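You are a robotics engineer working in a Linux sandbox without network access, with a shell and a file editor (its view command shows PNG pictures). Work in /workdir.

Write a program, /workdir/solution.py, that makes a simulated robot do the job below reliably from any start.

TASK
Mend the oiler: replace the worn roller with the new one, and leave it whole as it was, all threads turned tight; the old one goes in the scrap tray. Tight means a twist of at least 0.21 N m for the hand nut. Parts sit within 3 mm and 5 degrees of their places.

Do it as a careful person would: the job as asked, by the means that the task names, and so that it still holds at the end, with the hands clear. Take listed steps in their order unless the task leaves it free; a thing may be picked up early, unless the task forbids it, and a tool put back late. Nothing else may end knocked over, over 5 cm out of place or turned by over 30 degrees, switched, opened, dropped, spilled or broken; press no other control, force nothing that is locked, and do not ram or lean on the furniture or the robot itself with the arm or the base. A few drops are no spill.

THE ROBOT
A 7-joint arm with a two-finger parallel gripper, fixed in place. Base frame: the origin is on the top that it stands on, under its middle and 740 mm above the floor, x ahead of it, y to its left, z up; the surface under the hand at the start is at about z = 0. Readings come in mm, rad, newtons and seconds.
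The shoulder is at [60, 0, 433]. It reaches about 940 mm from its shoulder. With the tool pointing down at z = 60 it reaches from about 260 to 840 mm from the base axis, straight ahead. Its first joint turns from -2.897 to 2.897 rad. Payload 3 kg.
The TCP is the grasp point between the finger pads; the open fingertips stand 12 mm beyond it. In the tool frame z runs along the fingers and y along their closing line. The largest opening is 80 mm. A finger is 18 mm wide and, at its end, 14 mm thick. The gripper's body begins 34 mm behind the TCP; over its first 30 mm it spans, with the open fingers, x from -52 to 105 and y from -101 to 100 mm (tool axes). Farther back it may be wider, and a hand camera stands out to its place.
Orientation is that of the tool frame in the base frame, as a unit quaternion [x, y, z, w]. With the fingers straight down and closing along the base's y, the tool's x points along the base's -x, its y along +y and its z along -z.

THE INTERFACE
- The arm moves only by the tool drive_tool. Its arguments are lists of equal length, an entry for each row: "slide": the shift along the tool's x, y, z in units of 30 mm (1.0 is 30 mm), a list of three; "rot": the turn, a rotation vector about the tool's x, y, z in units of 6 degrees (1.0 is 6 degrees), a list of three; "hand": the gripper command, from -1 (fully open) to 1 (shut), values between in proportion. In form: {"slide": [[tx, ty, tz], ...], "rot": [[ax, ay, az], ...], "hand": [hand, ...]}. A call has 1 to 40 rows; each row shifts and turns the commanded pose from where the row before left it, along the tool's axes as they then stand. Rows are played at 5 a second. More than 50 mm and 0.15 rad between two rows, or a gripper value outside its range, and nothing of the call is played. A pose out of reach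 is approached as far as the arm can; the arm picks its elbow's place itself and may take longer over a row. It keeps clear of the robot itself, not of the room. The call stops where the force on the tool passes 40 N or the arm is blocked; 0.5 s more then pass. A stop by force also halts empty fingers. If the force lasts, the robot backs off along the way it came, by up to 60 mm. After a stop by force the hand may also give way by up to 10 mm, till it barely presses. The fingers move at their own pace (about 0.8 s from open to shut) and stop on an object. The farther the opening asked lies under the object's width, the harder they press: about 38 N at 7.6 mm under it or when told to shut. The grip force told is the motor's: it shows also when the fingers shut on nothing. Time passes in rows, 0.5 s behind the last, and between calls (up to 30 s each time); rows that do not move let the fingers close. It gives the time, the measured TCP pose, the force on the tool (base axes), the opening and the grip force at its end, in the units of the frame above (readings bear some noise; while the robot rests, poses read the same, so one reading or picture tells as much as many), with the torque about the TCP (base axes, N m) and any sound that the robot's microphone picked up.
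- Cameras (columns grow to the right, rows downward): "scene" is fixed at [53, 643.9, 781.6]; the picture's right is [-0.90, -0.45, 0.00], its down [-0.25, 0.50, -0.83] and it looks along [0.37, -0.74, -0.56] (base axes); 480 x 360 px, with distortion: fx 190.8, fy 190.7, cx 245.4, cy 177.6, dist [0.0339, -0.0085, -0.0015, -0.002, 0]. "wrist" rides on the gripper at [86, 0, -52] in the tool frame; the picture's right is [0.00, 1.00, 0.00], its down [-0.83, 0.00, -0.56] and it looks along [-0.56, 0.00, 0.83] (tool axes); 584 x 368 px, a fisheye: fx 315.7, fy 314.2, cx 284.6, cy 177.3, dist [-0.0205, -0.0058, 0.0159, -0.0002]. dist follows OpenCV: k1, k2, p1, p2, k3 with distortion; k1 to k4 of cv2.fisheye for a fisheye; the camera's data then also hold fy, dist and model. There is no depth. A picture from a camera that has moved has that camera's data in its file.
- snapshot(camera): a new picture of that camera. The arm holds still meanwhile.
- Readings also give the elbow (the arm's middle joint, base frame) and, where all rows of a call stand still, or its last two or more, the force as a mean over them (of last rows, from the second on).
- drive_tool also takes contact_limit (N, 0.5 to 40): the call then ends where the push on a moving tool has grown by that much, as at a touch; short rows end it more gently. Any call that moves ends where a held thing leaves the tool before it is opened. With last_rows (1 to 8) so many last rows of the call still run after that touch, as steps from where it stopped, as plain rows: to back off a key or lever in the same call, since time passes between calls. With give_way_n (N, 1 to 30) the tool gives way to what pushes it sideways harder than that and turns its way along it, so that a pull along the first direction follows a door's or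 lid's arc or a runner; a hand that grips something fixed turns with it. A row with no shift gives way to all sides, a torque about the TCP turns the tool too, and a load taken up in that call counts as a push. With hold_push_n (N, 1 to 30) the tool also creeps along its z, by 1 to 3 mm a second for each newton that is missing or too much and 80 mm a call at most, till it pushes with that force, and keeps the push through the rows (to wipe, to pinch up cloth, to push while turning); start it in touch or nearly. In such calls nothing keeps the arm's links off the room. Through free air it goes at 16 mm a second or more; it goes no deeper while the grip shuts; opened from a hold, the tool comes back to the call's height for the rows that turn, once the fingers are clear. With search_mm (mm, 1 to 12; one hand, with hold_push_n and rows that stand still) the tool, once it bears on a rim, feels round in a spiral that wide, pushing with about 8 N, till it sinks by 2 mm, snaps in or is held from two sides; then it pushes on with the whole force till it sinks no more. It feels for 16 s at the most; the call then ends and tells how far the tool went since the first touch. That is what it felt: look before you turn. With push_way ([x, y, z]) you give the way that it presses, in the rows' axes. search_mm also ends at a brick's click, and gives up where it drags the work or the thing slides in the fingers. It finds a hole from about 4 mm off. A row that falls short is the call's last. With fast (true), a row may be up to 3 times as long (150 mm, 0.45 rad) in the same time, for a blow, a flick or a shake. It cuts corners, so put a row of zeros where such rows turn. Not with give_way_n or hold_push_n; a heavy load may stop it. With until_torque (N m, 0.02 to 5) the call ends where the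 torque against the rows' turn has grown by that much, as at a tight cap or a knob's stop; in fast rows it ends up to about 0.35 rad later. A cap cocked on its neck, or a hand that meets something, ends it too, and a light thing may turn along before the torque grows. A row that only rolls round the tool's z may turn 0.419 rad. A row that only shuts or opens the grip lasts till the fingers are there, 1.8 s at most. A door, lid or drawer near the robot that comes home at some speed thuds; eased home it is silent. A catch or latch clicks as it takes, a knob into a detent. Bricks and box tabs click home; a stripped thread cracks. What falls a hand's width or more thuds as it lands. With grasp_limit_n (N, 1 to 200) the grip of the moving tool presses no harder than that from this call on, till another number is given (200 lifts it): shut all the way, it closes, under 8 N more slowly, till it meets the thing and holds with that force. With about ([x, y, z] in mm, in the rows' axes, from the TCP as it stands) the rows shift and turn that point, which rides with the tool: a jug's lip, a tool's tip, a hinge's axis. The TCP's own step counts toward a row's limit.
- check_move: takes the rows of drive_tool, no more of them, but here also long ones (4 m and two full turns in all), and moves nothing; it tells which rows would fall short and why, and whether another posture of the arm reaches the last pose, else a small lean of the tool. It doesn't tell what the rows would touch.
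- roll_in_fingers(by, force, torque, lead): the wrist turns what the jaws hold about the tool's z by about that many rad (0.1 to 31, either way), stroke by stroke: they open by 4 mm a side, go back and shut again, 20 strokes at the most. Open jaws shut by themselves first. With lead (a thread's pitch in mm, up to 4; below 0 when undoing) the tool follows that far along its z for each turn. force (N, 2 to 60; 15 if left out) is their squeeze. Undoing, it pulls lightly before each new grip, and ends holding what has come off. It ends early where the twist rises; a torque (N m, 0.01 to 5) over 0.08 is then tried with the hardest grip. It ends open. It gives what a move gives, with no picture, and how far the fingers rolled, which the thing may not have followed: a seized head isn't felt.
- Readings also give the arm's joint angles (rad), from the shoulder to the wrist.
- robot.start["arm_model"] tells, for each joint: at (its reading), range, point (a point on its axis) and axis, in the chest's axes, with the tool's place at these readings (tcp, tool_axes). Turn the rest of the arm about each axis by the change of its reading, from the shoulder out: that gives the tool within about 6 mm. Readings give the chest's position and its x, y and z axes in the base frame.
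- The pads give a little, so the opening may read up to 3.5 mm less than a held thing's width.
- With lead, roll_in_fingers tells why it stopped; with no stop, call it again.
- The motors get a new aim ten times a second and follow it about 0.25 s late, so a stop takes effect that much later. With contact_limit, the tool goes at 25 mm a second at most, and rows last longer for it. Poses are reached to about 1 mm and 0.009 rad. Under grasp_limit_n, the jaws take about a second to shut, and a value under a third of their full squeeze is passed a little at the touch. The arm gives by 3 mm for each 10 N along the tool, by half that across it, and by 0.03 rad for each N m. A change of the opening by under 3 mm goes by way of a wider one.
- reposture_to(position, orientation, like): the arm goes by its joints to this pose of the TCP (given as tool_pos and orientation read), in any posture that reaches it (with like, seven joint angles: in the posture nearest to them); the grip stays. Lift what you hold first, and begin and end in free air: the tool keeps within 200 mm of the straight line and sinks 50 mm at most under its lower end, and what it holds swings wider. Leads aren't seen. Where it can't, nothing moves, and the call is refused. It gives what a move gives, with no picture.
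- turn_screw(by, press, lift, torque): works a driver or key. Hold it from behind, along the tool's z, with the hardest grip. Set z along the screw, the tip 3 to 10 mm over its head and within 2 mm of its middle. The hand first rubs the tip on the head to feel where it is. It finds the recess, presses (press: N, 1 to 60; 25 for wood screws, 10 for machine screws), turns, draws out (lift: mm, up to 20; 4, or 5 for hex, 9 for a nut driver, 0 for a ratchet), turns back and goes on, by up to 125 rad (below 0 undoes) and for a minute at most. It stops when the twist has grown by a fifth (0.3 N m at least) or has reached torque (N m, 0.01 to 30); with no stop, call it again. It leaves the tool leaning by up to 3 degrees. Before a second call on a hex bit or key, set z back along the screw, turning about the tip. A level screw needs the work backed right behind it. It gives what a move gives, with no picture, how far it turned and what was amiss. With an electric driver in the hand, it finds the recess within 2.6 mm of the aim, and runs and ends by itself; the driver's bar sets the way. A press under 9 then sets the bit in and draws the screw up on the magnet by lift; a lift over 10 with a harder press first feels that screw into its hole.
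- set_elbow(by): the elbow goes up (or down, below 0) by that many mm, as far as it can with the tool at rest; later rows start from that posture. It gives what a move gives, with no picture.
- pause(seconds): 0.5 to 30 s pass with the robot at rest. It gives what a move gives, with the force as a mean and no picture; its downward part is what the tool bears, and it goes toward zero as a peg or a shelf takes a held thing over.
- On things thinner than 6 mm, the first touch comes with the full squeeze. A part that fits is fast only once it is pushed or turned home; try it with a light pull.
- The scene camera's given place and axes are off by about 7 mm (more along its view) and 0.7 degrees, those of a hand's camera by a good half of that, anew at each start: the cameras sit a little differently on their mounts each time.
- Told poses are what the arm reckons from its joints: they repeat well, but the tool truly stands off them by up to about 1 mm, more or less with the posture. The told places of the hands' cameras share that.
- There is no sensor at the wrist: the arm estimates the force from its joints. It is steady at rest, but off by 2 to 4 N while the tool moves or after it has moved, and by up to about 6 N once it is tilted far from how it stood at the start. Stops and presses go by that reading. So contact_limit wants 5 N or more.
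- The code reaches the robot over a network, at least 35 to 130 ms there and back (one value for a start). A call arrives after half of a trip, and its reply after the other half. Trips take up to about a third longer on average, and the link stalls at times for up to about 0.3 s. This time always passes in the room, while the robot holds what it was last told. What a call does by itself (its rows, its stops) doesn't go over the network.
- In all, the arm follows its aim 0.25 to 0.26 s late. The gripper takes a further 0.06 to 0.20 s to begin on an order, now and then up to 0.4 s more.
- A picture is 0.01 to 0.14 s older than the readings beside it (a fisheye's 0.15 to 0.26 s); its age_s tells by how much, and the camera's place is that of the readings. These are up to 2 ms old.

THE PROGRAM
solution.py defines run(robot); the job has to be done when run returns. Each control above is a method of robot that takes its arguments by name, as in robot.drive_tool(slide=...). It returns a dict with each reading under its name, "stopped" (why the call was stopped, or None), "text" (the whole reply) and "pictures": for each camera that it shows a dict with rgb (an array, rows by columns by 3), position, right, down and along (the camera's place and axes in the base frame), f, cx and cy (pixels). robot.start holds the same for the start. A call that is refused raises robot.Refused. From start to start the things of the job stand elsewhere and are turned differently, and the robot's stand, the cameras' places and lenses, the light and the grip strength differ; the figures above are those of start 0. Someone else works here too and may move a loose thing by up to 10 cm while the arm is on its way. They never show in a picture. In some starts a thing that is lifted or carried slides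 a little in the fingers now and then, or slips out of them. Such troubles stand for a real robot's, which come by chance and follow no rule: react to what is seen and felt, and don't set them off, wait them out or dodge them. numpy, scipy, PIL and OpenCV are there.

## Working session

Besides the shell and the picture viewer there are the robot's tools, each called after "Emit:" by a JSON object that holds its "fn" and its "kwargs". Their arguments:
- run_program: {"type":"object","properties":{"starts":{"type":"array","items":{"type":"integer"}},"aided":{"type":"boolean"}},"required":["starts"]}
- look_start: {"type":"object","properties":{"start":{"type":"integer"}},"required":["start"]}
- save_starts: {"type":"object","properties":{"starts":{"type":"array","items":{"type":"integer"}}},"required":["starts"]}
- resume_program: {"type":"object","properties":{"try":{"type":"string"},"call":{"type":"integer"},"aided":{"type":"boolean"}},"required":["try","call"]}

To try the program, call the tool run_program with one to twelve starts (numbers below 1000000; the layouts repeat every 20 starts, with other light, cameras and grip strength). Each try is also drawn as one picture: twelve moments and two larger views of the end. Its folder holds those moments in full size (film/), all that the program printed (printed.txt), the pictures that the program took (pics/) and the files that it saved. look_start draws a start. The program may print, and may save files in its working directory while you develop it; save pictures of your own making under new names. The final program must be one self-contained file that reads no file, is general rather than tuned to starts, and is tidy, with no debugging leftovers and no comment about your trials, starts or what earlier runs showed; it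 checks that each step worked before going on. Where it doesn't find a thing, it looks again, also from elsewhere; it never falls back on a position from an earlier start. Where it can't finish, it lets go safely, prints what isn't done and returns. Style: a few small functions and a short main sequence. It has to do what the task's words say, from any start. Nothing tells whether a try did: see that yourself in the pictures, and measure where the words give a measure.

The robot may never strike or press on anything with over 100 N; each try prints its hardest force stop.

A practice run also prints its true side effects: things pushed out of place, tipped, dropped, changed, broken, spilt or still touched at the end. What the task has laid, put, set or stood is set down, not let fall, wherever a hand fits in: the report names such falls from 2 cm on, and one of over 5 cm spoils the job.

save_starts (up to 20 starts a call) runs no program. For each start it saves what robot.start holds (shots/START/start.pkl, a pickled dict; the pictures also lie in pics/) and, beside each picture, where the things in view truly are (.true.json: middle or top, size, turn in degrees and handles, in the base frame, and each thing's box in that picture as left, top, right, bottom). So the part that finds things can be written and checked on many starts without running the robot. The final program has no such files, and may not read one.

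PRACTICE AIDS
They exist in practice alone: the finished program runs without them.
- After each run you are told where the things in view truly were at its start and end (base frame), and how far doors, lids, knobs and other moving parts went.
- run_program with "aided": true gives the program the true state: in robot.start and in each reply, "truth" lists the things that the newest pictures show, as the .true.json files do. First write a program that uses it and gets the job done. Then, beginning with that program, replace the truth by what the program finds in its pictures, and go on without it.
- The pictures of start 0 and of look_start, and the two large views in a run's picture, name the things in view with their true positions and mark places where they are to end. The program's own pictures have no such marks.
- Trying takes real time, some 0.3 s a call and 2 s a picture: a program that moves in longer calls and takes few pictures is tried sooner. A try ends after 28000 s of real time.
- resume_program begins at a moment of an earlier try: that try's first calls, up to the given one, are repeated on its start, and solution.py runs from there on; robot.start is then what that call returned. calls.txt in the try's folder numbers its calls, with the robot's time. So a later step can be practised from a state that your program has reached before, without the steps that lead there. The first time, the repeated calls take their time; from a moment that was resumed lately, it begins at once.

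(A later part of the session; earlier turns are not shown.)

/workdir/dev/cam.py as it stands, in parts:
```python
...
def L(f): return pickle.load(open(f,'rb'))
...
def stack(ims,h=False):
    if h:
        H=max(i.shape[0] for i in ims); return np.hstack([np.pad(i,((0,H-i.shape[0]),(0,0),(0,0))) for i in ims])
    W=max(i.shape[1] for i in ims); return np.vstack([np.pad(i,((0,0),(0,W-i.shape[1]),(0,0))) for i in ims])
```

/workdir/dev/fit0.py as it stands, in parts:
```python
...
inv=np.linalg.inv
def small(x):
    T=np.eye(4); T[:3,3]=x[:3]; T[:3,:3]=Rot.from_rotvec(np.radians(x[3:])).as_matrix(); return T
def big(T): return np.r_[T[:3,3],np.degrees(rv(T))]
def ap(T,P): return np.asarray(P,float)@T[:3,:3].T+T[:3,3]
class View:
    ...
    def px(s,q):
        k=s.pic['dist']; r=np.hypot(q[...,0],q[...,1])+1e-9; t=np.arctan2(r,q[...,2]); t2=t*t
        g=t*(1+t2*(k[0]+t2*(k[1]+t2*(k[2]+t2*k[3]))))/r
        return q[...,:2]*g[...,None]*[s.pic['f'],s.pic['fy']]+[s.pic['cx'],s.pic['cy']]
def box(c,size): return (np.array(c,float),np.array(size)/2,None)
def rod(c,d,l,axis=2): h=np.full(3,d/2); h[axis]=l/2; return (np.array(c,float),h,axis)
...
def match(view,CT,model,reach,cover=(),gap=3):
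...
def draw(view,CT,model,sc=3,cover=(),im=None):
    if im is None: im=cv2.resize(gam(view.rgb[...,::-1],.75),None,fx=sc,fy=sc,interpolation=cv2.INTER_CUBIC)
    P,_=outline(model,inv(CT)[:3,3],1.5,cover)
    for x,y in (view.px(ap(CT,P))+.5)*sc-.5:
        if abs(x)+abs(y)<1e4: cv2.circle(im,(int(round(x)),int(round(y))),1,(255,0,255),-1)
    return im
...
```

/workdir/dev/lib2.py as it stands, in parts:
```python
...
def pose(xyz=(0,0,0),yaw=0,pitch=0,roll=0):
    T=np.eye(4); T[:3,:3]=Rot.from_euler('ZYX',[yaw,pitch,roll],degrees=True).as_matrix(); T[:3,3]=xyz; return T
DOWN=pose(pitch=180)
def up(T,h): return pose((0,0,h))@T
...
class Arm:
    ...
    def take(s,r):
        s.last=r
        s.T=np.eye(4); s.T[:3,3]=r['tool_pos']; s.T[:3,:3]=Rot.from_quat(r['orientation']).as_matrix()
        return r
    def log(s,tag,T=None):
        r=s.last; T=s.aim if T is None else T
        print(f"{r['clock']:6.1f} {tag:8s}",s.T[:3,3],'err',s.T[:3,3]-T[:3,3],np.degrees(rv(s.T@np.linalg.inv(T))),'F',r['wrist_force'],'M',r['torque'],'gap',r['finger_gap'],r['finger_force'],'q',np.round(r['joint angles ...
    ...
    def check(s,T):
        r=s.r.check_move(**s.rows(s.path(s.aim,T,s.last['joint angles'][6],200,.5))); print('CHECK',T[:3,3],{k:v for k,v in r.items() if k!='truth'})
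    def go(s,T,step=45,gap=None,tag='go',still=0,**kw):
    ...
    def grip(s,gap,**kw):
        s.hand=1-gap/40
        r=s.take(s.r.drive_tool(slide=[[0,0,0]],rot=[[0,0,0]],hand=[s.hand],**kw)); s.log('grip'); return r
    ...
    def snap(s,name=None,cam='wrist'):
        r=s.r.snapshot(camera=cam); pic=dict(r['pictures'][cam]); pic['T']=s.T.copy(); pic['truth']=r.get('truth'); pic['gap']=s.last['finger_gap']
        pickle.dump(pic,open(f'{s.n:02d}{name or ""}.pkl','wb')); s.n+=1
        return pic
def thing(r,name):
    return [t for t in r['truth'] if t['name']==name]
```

View /workdir/pics/a.png

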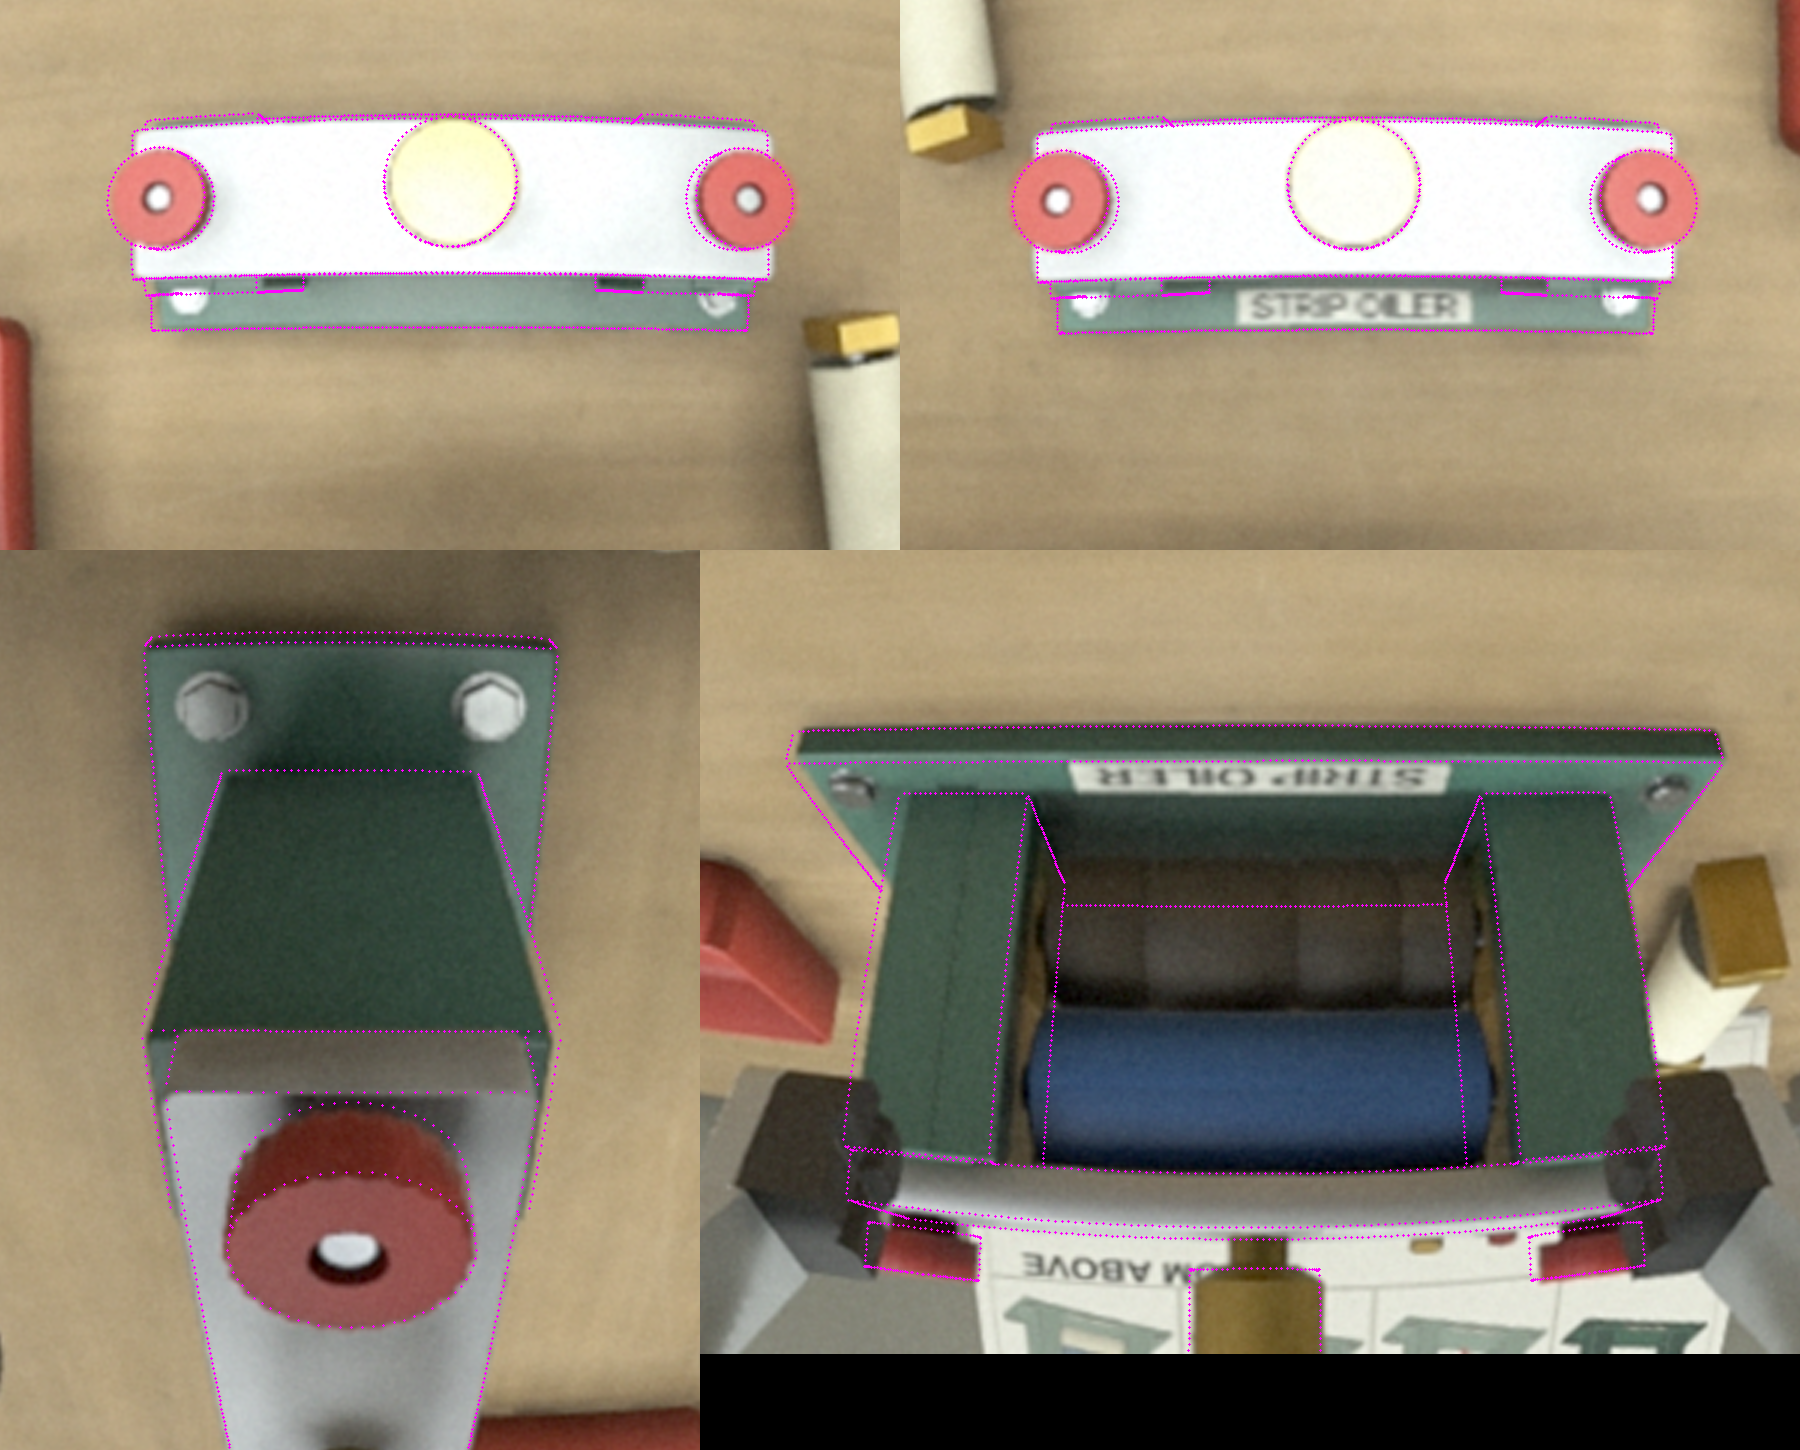

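```bash
cd /workdir/dev; cat > t3.py <<'E'
from fit0 import *
import glob
D0=dict(pl=240,pw=84,ph=10,po=92,pi=57,pwid=52,ptop=102,slot=71.5,sw=30,bl=184,bw=44,bt=114,lid=32,lidz=147,cup=30,cupz=123,nd=28,nz=120,ntop=129,hole=9,stud=8,stop=124,rd=40,rl=100,bi=56,bo=70,bwid=28,bh=42,bhole=9.5,bbot=102)
def zrod(x,d,a,b): return rod((x,0,(a+b)/2),d,b-a)
def models(d):
    globals().update({'_'+k:v for k,v in d.items()})
    m={}
    m['plate']=[box((0,0,_ph/2),(_pl,_pw,_ph))]
    m['posts']=[box((s*(_po+_pi)/2,0,(_ph+_ptop)/2),(_po-_pi,_pwid,_ptop-_ph)) for s in(-1,1)]
    m['open']=[box((s*(_po+_slot)/2,0,(_ph+_ptop)/2),(_po-_slot,_pwid,_ptop-_ph)) for s in(-1,1)]+[box((s*(_pi+_slot)/2,t*(_pwid+_sw)/4,(_ph+_ptop)/2),(_slot-_pi,(_pwid-_sw)/2,_ptop-_ph)) for s in(-1,1) for t in(-1,1)]
    m['studs']=[zrod(s*80,_stud,102,_stop) for s in(-1,1)]
    m['bar']=[box((0,0,(_bbot+_bt)/2),(_bl,_bw,_bt-_bbot)),zrod(0,_lid,_lidz,150),zrod(0,_cup,_cupz,_lidz)]
    m['bholes']=[zrod(s*80,_bhole,_bt-.02,_bt) for s in(-1,1)]
    m['nuts']=[zrod(s*80,_nd,_nz,_ntop) for s in(-1,1)]+[zrod(s*80,_hole,_ntop-.02,_ntop) for s in(-1,1)]
    for n,z in(('worn',37),('press',79)):
        m[n]=[rod((0,0,z),_rd,_rl,0)]+[box((s*(_bi+_bo)/2,0,z),(_bo-_bi,_bwid,_bh)) for s in(-1,1)]
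    return m
MOUNT=np.eye(4); MOUNT[:3,:3]=Rot.from_matrix(np.array([[0,1,0],[-.8264,0,-.5631],[-.5631,0,.8264]]).T).as_matrix(); MOUNT[:3,3]=[86.2,0,-51.8]
def fingermask(v,fix):
    g=v.pic.get('gap',80)/2; m=np.zeros(v.rgb.shape[:2],np.uint8); C=inv(MOUNT@fix)
    for s in(-1,1):
        for (x,y0,y1,z0,z1) in((10.5,-2,16,-10,14),(12,4,29,-45,-8)):
            P=np.array([[a,s*(g+b),c] for a in(-x,x) for b in(y0,y1) for c in(z0,z1)])
            cv2.fillConvexPoly(m,cv2.convexHull(v.px(ap(C,P)).astype(np.int32)),1)
    return m
S=[]
for f in sorted(glob.glob('../runs/005_start7/*cal.pkl'))+['../runs/003_start7/o%d.pkl'%i for i in range(4)]+['../runs/005_start7/04nut.pkl']: S.append((f,['plate','posts','bar','nuts','press','worn'],None))
for f in('06open','07open','08pr','05bar'): S.append((f'../runs/006_start7/{f}.pkl',['plate','open','studs','press','worn'],None))
for f in('14open2','15open2','16open2','17open2','18open2'): S.append((f'../runs/006_start7/{f}.pkl',['plate','open','studs','worn'],None))
for f in('12pr','13pr','16open2'): S.append((f'../runs/006_start7/{f}.pkl',['press'],0))
for f in('19new','20new','02cal','01cal'): S.append((glob.glob(f'../runs/00[56]_start7/{f}.pkl')[0],['press'],1))
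for f in('05bar','06open','14open2','15open2','17open2'): S.append((f'../runs/006_start7/{f}.pkl',['bar','bholes'],2))
obj=[pose((750,34.5,-58)),pose((378,247,-58),yaw=102),pose((550.5,16,-102))]
V=[View(L(f)) for f,_,_ in S]
fix,O=pickle.load(open('fix7.pkl','rb')); O=pose((550,145,0))
keys=list(D0); nd=len(keys)
x=np.r_[big(fix),np.zeros(3),np.zeros(9),np.zeros(nd),np.zeros(3*len(V)),0]
sig=np.r_[3,3,3,.5,.5,.5,1,1,.1,[3]*9,[1.5]*nd,[.3]*(3*len(V)),.01]
def unpack(x):
    d={k:D0[k]+x[18+i] for i,k in enumerate(keys)}; m=models(d); out=[]
    for j,(v,(f,names,o)) in enumerate(zip(V,S)):
        T=O@pose((x[6],x[7],0),yaw=x[8]) if o is None else pose((x[9+3*o],x[10+3*o],0))@obj[o]@pose(yaw=x[11+3*o])
        out.append((inv(pose(x[18+nd+3*j:][:3])@v.told@small(x[:6]))@T,sum((m[n] for n in names),[])))
    return d,out
import fit0
for reach in(7,5,4,3,3,2.5,2):
    d,U=unpack(x); M=[]
    for v,(CT,mod) in zip(V,U):
        fm=fingermask(v,small(x[:6])); items=[]
        for i,s in enumerate(mod):
            old=fit0.outline
            P,m,n,w=match(v,CT,[s],reach,cover=mod)
            if len(P):
                mi=np.clip(m.astype(int),0,[583,367]); w=w*(1-fm[mi[:,1],mi[:,0]]); items.append((np.full(len(P),i),(P-s[0])/s[1],m,n,w))
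        M.append([np.concatenate(a) for a in zip(*items)])
    def res(x):
        d,U=unpack(x); r=[]
        for v,(CT,mod),(i,Pn,m,n,w) in zip(V,U,M):
            P=np.array([s[0] for s in mod])[i]+Pn*np.array([s[1] for s in mod])[i]
            c=np.array([v.pic['cx'],v.pic['cy']])
            r.append(w*(((v.px(ap(CT,P))-c)*(1+x[-1])+c-m)*n).sum(1))
        r=np.concatenate(r); k=reach/4
        return np.r_[np.sign(r)*k*np.sqrt(np.log1p((r/k)**2))/1.5,x/sig]
    x=least_squares(res,x,max_nfev=6).x
    print(reach,x[:18],x[-1]*100)
d,U=unpack(x); print({k:round(v,2) for k,v in d.items()}); print(x[18+nd:-1].reshape(-1,3).std(0))
pickle.dump((small(x[:6]),O),open('fix7.pkl','wb'))
ims=[draw(v,CT,m,3) for v,(CT,m) in zip(V,U)]
cv2.imwrite('../pics/a.png',stack([stack([ims[10][300:750,350:1400],ims[22][350:750,400:1300]],1),stack([ims[15][200:850,550:1150],ims[17][:800,600:1200],ims[18][:900,600:1100]],1),stack([ims[5][500:1000,600:1100],ims[8][700:,600:1300],ims[24][:600,700:1000]],1)]))
E
time python3 t3.py
```

```text
7 [ 0.77  0.35  7.33  0.31 -0.04  0.01 -0.38  0.59  0.04  0.7   0.2  -0.1  -0.13  0.7  -0.03 -0.5   0.24  0.15] -0.2567964961741164
5 [ 0.71  0.4   7.58  0.33 -0.03  0.04 -0.42  0.59  0.    0.26  0.29 -0.08 -0.03  0.71 -0.05 -0.58  0.51  0.15] -0.17701410612739912
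4 [ 0.68  0.33  7.64  0.31 -0.02  0.05 -0.44  0.59 -0.    0.21  0.3  -0.09 -0.06  0.71 -0.05 -0.61  0.56  0.16] -0.2175582096072972
3 [ 0.66  0.3   7.59  0.31 -0.01  0.05 -0.46  0.58 -0.01  0.14  0.34 -0.12 -0.06  0.65 -0.06 -0.61  0.59  0.16] -0.18759372889180795
3 [ 0.66  0.32  7.57  0.31 -0.01  0.06 -0.46  0.58 -0.01  0.12  0.34 -0.12 -0.05  0.65 -0.06 -0.61  0.58  0.15] -0.19140489499902902
2.5 [ 0.65  0.3   7.5   0.31 -0.01  0.06 -0.46  0.57 -0.01  0.15  0.36 -0.14 -0.07  0.63 -0.07 -0.62  0.6   0.15] -0.15837238132718331
2 [ 0.61  0.24  7.49  0.29 -0.    0.06 -0.47  0.55 -0.01  0.14  0.38 -0.15 -0.09  0.61 -0.07 -0.58  0.61  0.15] -0.14370521930662736
{'pl': np.float64(235.66), 'pw': np.float64(83.26), 'ph': np.float64(8.94), 'po': np.float64(89.67), 'pi': np.float64(56.08), 'pwid': np.float64(51.24), 'ptop': np.float64(101.67), 'slot': np.float64(70.4), 'sw': np.float64(26.4), 'bl': np.float64(183.87), 'bw': np.float64(43.95), 'bt': np.float64(113.97), 'lid': np.float64(31.64), 'lidz': np.float64(149.1), 'cup': np.float64(28.44), 'cupz': np.float64(125.06), 'nd': np.float64(26.79), 'nz': np.float64(119.87), 'ntop': np.float64(128.85), 'hole': np.float64(6.49), 'stud': np.float64(6.68), 'stop': np.float64(127.08), 'rd': np.float64(39.55), 'rl': np.float64(103.43), 'bi': np.float64(56.86), 'bo': np.float64(69.61), 'bwid': np.float64(25.56), 'bh': np.float64(41.68), 'bhole': np.float64(7.48), 'bbot': np.float64(102.18)}
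[0.33 0.32 0.18]
real	0m59.652s
user	1m7.119s
sys	0m1.521s
```

View /workdir/pics/a.png

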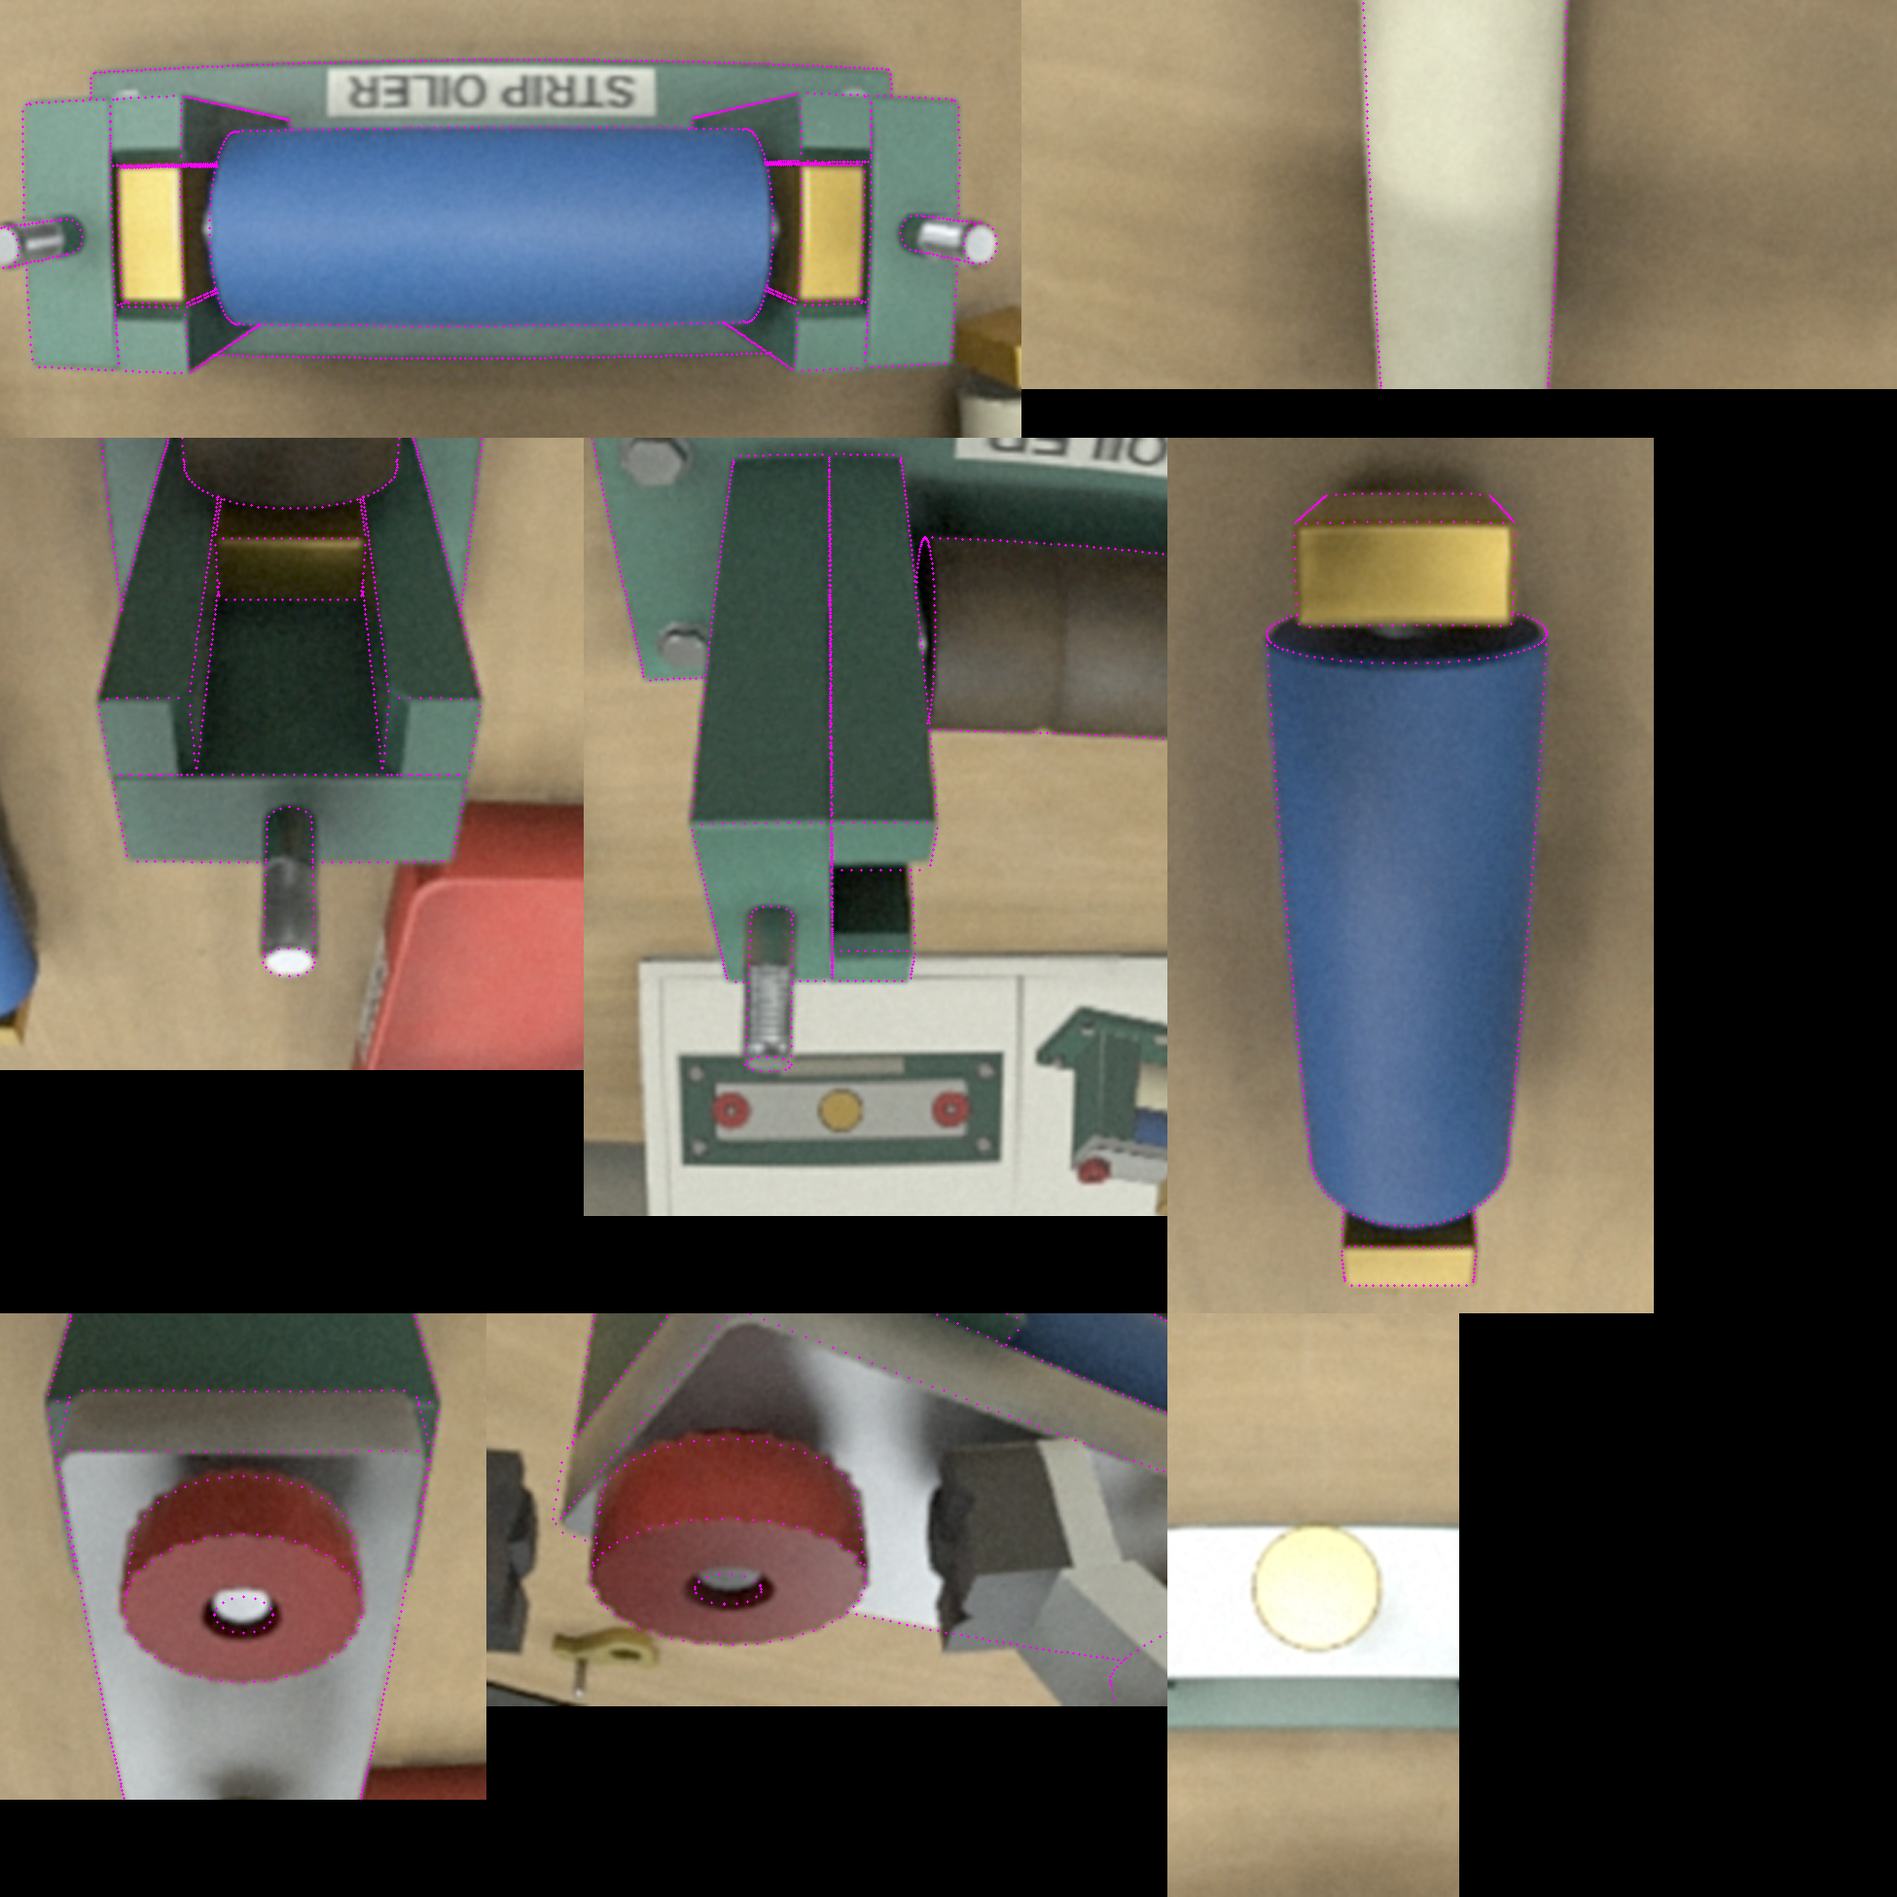

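```bash
cd /workdir; tail -22 runs/006_start7/calls.txt | tr '\n' ';'; cat > dev/e5.py <<'E'
def run(robot):
    a=Arm(robot); a.hand=-1
    O=pose((550,145,0),yaw=180)
    print(robot.start['joint angles'],robot.start['elbow'])
    a.go(pose((550,145,220))@DOWN)
    r=a.take(robot.set_elbow(by=200)); print(r['text']); a.aim=a.T.copy()
    a.check(pose((900,100,30))@DOWN); a.check(pose((200,100,30))@DOWN);a.check(pose((500,100,30))@DOWN); a.check(pose((77,-232,25),yaw=-56)@DOWN)
    a.grip(56)
    G=lambda th,u0,z=43,ph=0: O@pose((u0,0,z),roll=ph)@pose(pitch=-th)@pose(roll=180)
    for th,u0 in((0,0),(10,12),(20,22),(20,33),(25,28),(25,35),(30,30),(30,35)):
        T=G(th,u0)
        a.go(up(T,75)); a.go(up(T,-3),contact_limit=6,step=6,tag=f'{th},{u0}'); a.snap(f'p{th}_{u0}'); a.snap(f's{th}_{u0}','scene'); a.go(up(T,75))
    T=G(30,35)
    a.go(up(T,10)); a.go(T,contact_limit=6); a.grip(0); a.snap('w'); a.go(up(T,100),contact_limit=15); a.snap('w')
    a.take(robot.pause(seconds=10)); a.log('pause'); a.snap('w'); print(thing(robot.snapshot(camera='wrist'),'worn roller'))
    a.go(up(T,150)); a.go(pose((0,-60,0))@up(T,150)); a.go(up(T,150)); a.go(up(T,72)); a.snap('w');print(thing(robot.snapshot(camera='wrist'),'worn roller'))
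    a.go(up(T,-3),contact_limit=8,step=5); a.snap('w');print(thing(robot.snapshot(camera='wrist'),'worn roller'))
    a.go(up(T,72))
    for du in(.5,1,1.5,-.5,-1,-1.5):
        a.go(pose((du,0,0))@up(T,70)); a.go(pose((du,0,0))@up(T,55),contact_limit=8,step=3,tag=f'du{du}'); a.go(pose((du,0,0))@up(T,70))
    a.snap('w')
E
cat dev/lib2.py dev/e5.py > solution.py
```

```text
140 283.6 s drive_tool;141 284.8 s drive_tool;142 284.9 s snapshot;143 285.9 s drive_tool;144 286.0 s snapshot;145 287.6 s drive_tool;146 287.7 s snapshot;147 288.7 s drive_tool;148 288.8 s snapshot;149 290.6 s drive_tool;150 290.7 s snapshot;151 294.6 s drive_tool;152 294.7 s snapshot;153 296.9 s drive_tool;154 297.0 s snapshot;155 298.0 s drive_tool;156 302.2 s drive_tool;157 302.3 s snapshot;158 305.7 s drive_tool;159 305.8 s snapshot;160 306.8 s drive_tool;161 309.8 s drive_tool;
```

Emit:
{"fn": "resume_program", "kwargs": {"try": "runs/006_start7", "call": 145, "aided": true}}

```text
start 7: the program ran to its end; ended at 381 s after 85 calls; force stops 0; side effects: oil felt worn is still touched; picture: runs/007_start7/film.png
truly, at the start (base frame, mm): new roller middle [378.0, 247.0, 21.0], turned 102.0 degrees; pressure roller middle [550.0, 145.0, 79.0], turned 0.0 degrees; oil bar middle [550.0, 145.0, 126.0], turned 0.0 degrees; hand nut middle [470.0, 145.0, 122.0], turned 0.0 degrees; hand nut middle [630.0, 145.0, 122.0], turned 0.0 degrees; worn roller middle [550.0, 145.0, 37.0], turned 0.0 degrees; scrap tray top [825.0, 235.0, 4.0], turned -3.0 degrees; leaflet middle [489.0, 454.0, 133.0], turned 0.0 degrees
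truly, at the end (base frame, mm): new roller middle [378.0, 247.0, 21.0], turned 102.0 degrees; pressure roller middle [755.0, 34.0, 21.0], turned 0.0 degrees; oil bar middle [551.0, 16.0, 24.0], turned 0.0 degrees; hand nut middle [510.0, -55.0, 8.0], turned -150.0 degrees; hand nut middle [451.0, -55.0, 8.0], turned -144.0 degrees; worn roller middle [550.0, 145.0, 106.0], turned 0.0 degrees; scrap tray top [825.0, 235.0, 4.0], turned -3.0 degrees; pawl middle [569.0, -130.0, 14.0], turned 1.0 degrees; leaflet middle [489.0, 454.0, 133.0], turned 0.0 degrees; scrap tray middle [825.0, 235.0, 18.0], turned -3.0 degrees
.67  0.34  2.04 -0.1   0.98  0.34] stopped in row 2: the force on the tool changed by as much a 
 368.3 go       [515.2 144.8 112.5] err [-0.8 -0.2 -0.5] [0.14 0.02 0.08] F [-7.9, -1.2, -0.2] M [0.29, 0.09, -0.15] gap 39.7 39.6 q [-0.08  0.67  0.34  2.04 -0.1   0.98  0.32]  
 369.1 go       [515.2 145.  112.4] err [-1.3  0.  -0.6] [0.14 0.02 0.08] F [-8.7, -2.5, 0.2] M [0.01, -0.16, -0.54] gap 39.7 38.5 q [-0.08  0.67  0.34  2.04 -0.1   0.98  0.33]  
 370.6 du1.5    [514.9 145.2 105.8] err [-1.6  0.2  7.8] [-0.   -0.34  0.  ] F [-4.1, -0.6, -1.0] M [0.05, 0.0, -0.12] gap 39.7 38.6 q [-0.08  0.68  0.34  2.04 -0.11  0.96  0.33] stopped in row 4: the force on the tool changed by as much a 
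 371.4 go       [515.2 145.  112.1] err [-1.3  0.  -0.9] [-0.    0.38  0.  ] F [-4.9, 0.2, -4.0] M [-0.03, 0.09, -0.28] gap 39.7 38.6 q [-0.08  0.67  0.34  2.04 -0.1   0.99  0.33]  
 372.1 go       [515. 145. 113.] err [0.5 0.  0. ] [-0.   -0.09  0.  ] F [0.7, 0.1, -4.1] M [-0.03, 0.14, -0.37] gap 39.7 39.1 q [-0.08  0.66  0.34  2.04 -0.1   0.98  0.33]  
 373.7 du-0.5   [513.9 144.9  97.8] err [-0.6 -0.1 -0.2] [-0.    0.02  0.  ] F [-0.2, -0.7, -1.7] M [-0.05, -0.1, -0.22] gap 39.7 38.8 q [-0.07  0.7   0.33  2.03 -0.11  0.96  0.33]  
 374.5 go       [514.8 144.7 112.6] err [ 0.3 -0.3 -0.4] [-0.    0.02  0.  ] F [0.1, -0.5, -1.9] M [0.09, 0.06, -0.22] gap 39.7 39.1 q [-0.08  0.66  0.34  2.04 -0.1   0.98  0.33]  
 375.3 go       [514.4 144.7 112.3] err [ 0.4 -0.3 -0.7] [-0.    0.02  0.  ] F [0.1, 0.4, -1.8] M [-0.04, 0.07, -0.03] gap 39.7 38.8 q [-0.08  0.66  0.34  2.04 -0.1   0.98  0.33]  
 376.9 du-1     [513.8 145.3  97.8] err [-0.2  0.3 -0.2] [ 0.11 -0.09 -0.03] F [1.9, -0.8, -2.0] M [-0.01, 0.07, -0.3] gap 39.7 38.5 q [-0.07  0.7   0.33  2.03 -0.11  0.95  0.33]  
 377.7 go       [513.8 145.2 112.7] err [-0.2  0.2 -0.3] [ 0.11 -0.09 -0.03] F [1.1, 0.9, -1.8] M [0.02, 0.31, -0.25] gap 39.7 39.4 q [-0.08  0.66  0.34  2.05 -0.1   0.98  0.32]  
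 378.4 go       [513.8 145.1 112.5] err [ 0.3  0.1 -0.5] [ 0.11 -0.09 -0.03] F [1.7, 1.3, -1.5] M [-0.06, 0.32, -0.1] gap 39.7 38.8 q [-0.08  0.66  0.34  2.05 -0.1   0.98  0.32]  
 380.0 du-1.5   [513.9 144.8  98.2] err [ 0.4 -0.2  0.2] [-0.   -0.09  0.  ] F [3.8, 0.7, -1.0] M [-0.07, 0.06, -0.11] gap 39.7 38.3 q [-0.07  0.7   0.33  2.04 -0.11  0.96  0.33]  
 380.8 go       [513.8 144.7 112.6] err [ 0.3 -0.3 -0.4] [-0.   -0.09  0.  ] F [2.9, 0.0, -3.2] M [-0.1, 0.13, -0.25] gap 39.7 38.7 q [-0.07  0.66  0.34  2.05 -0.1   0.98  0.32]
```

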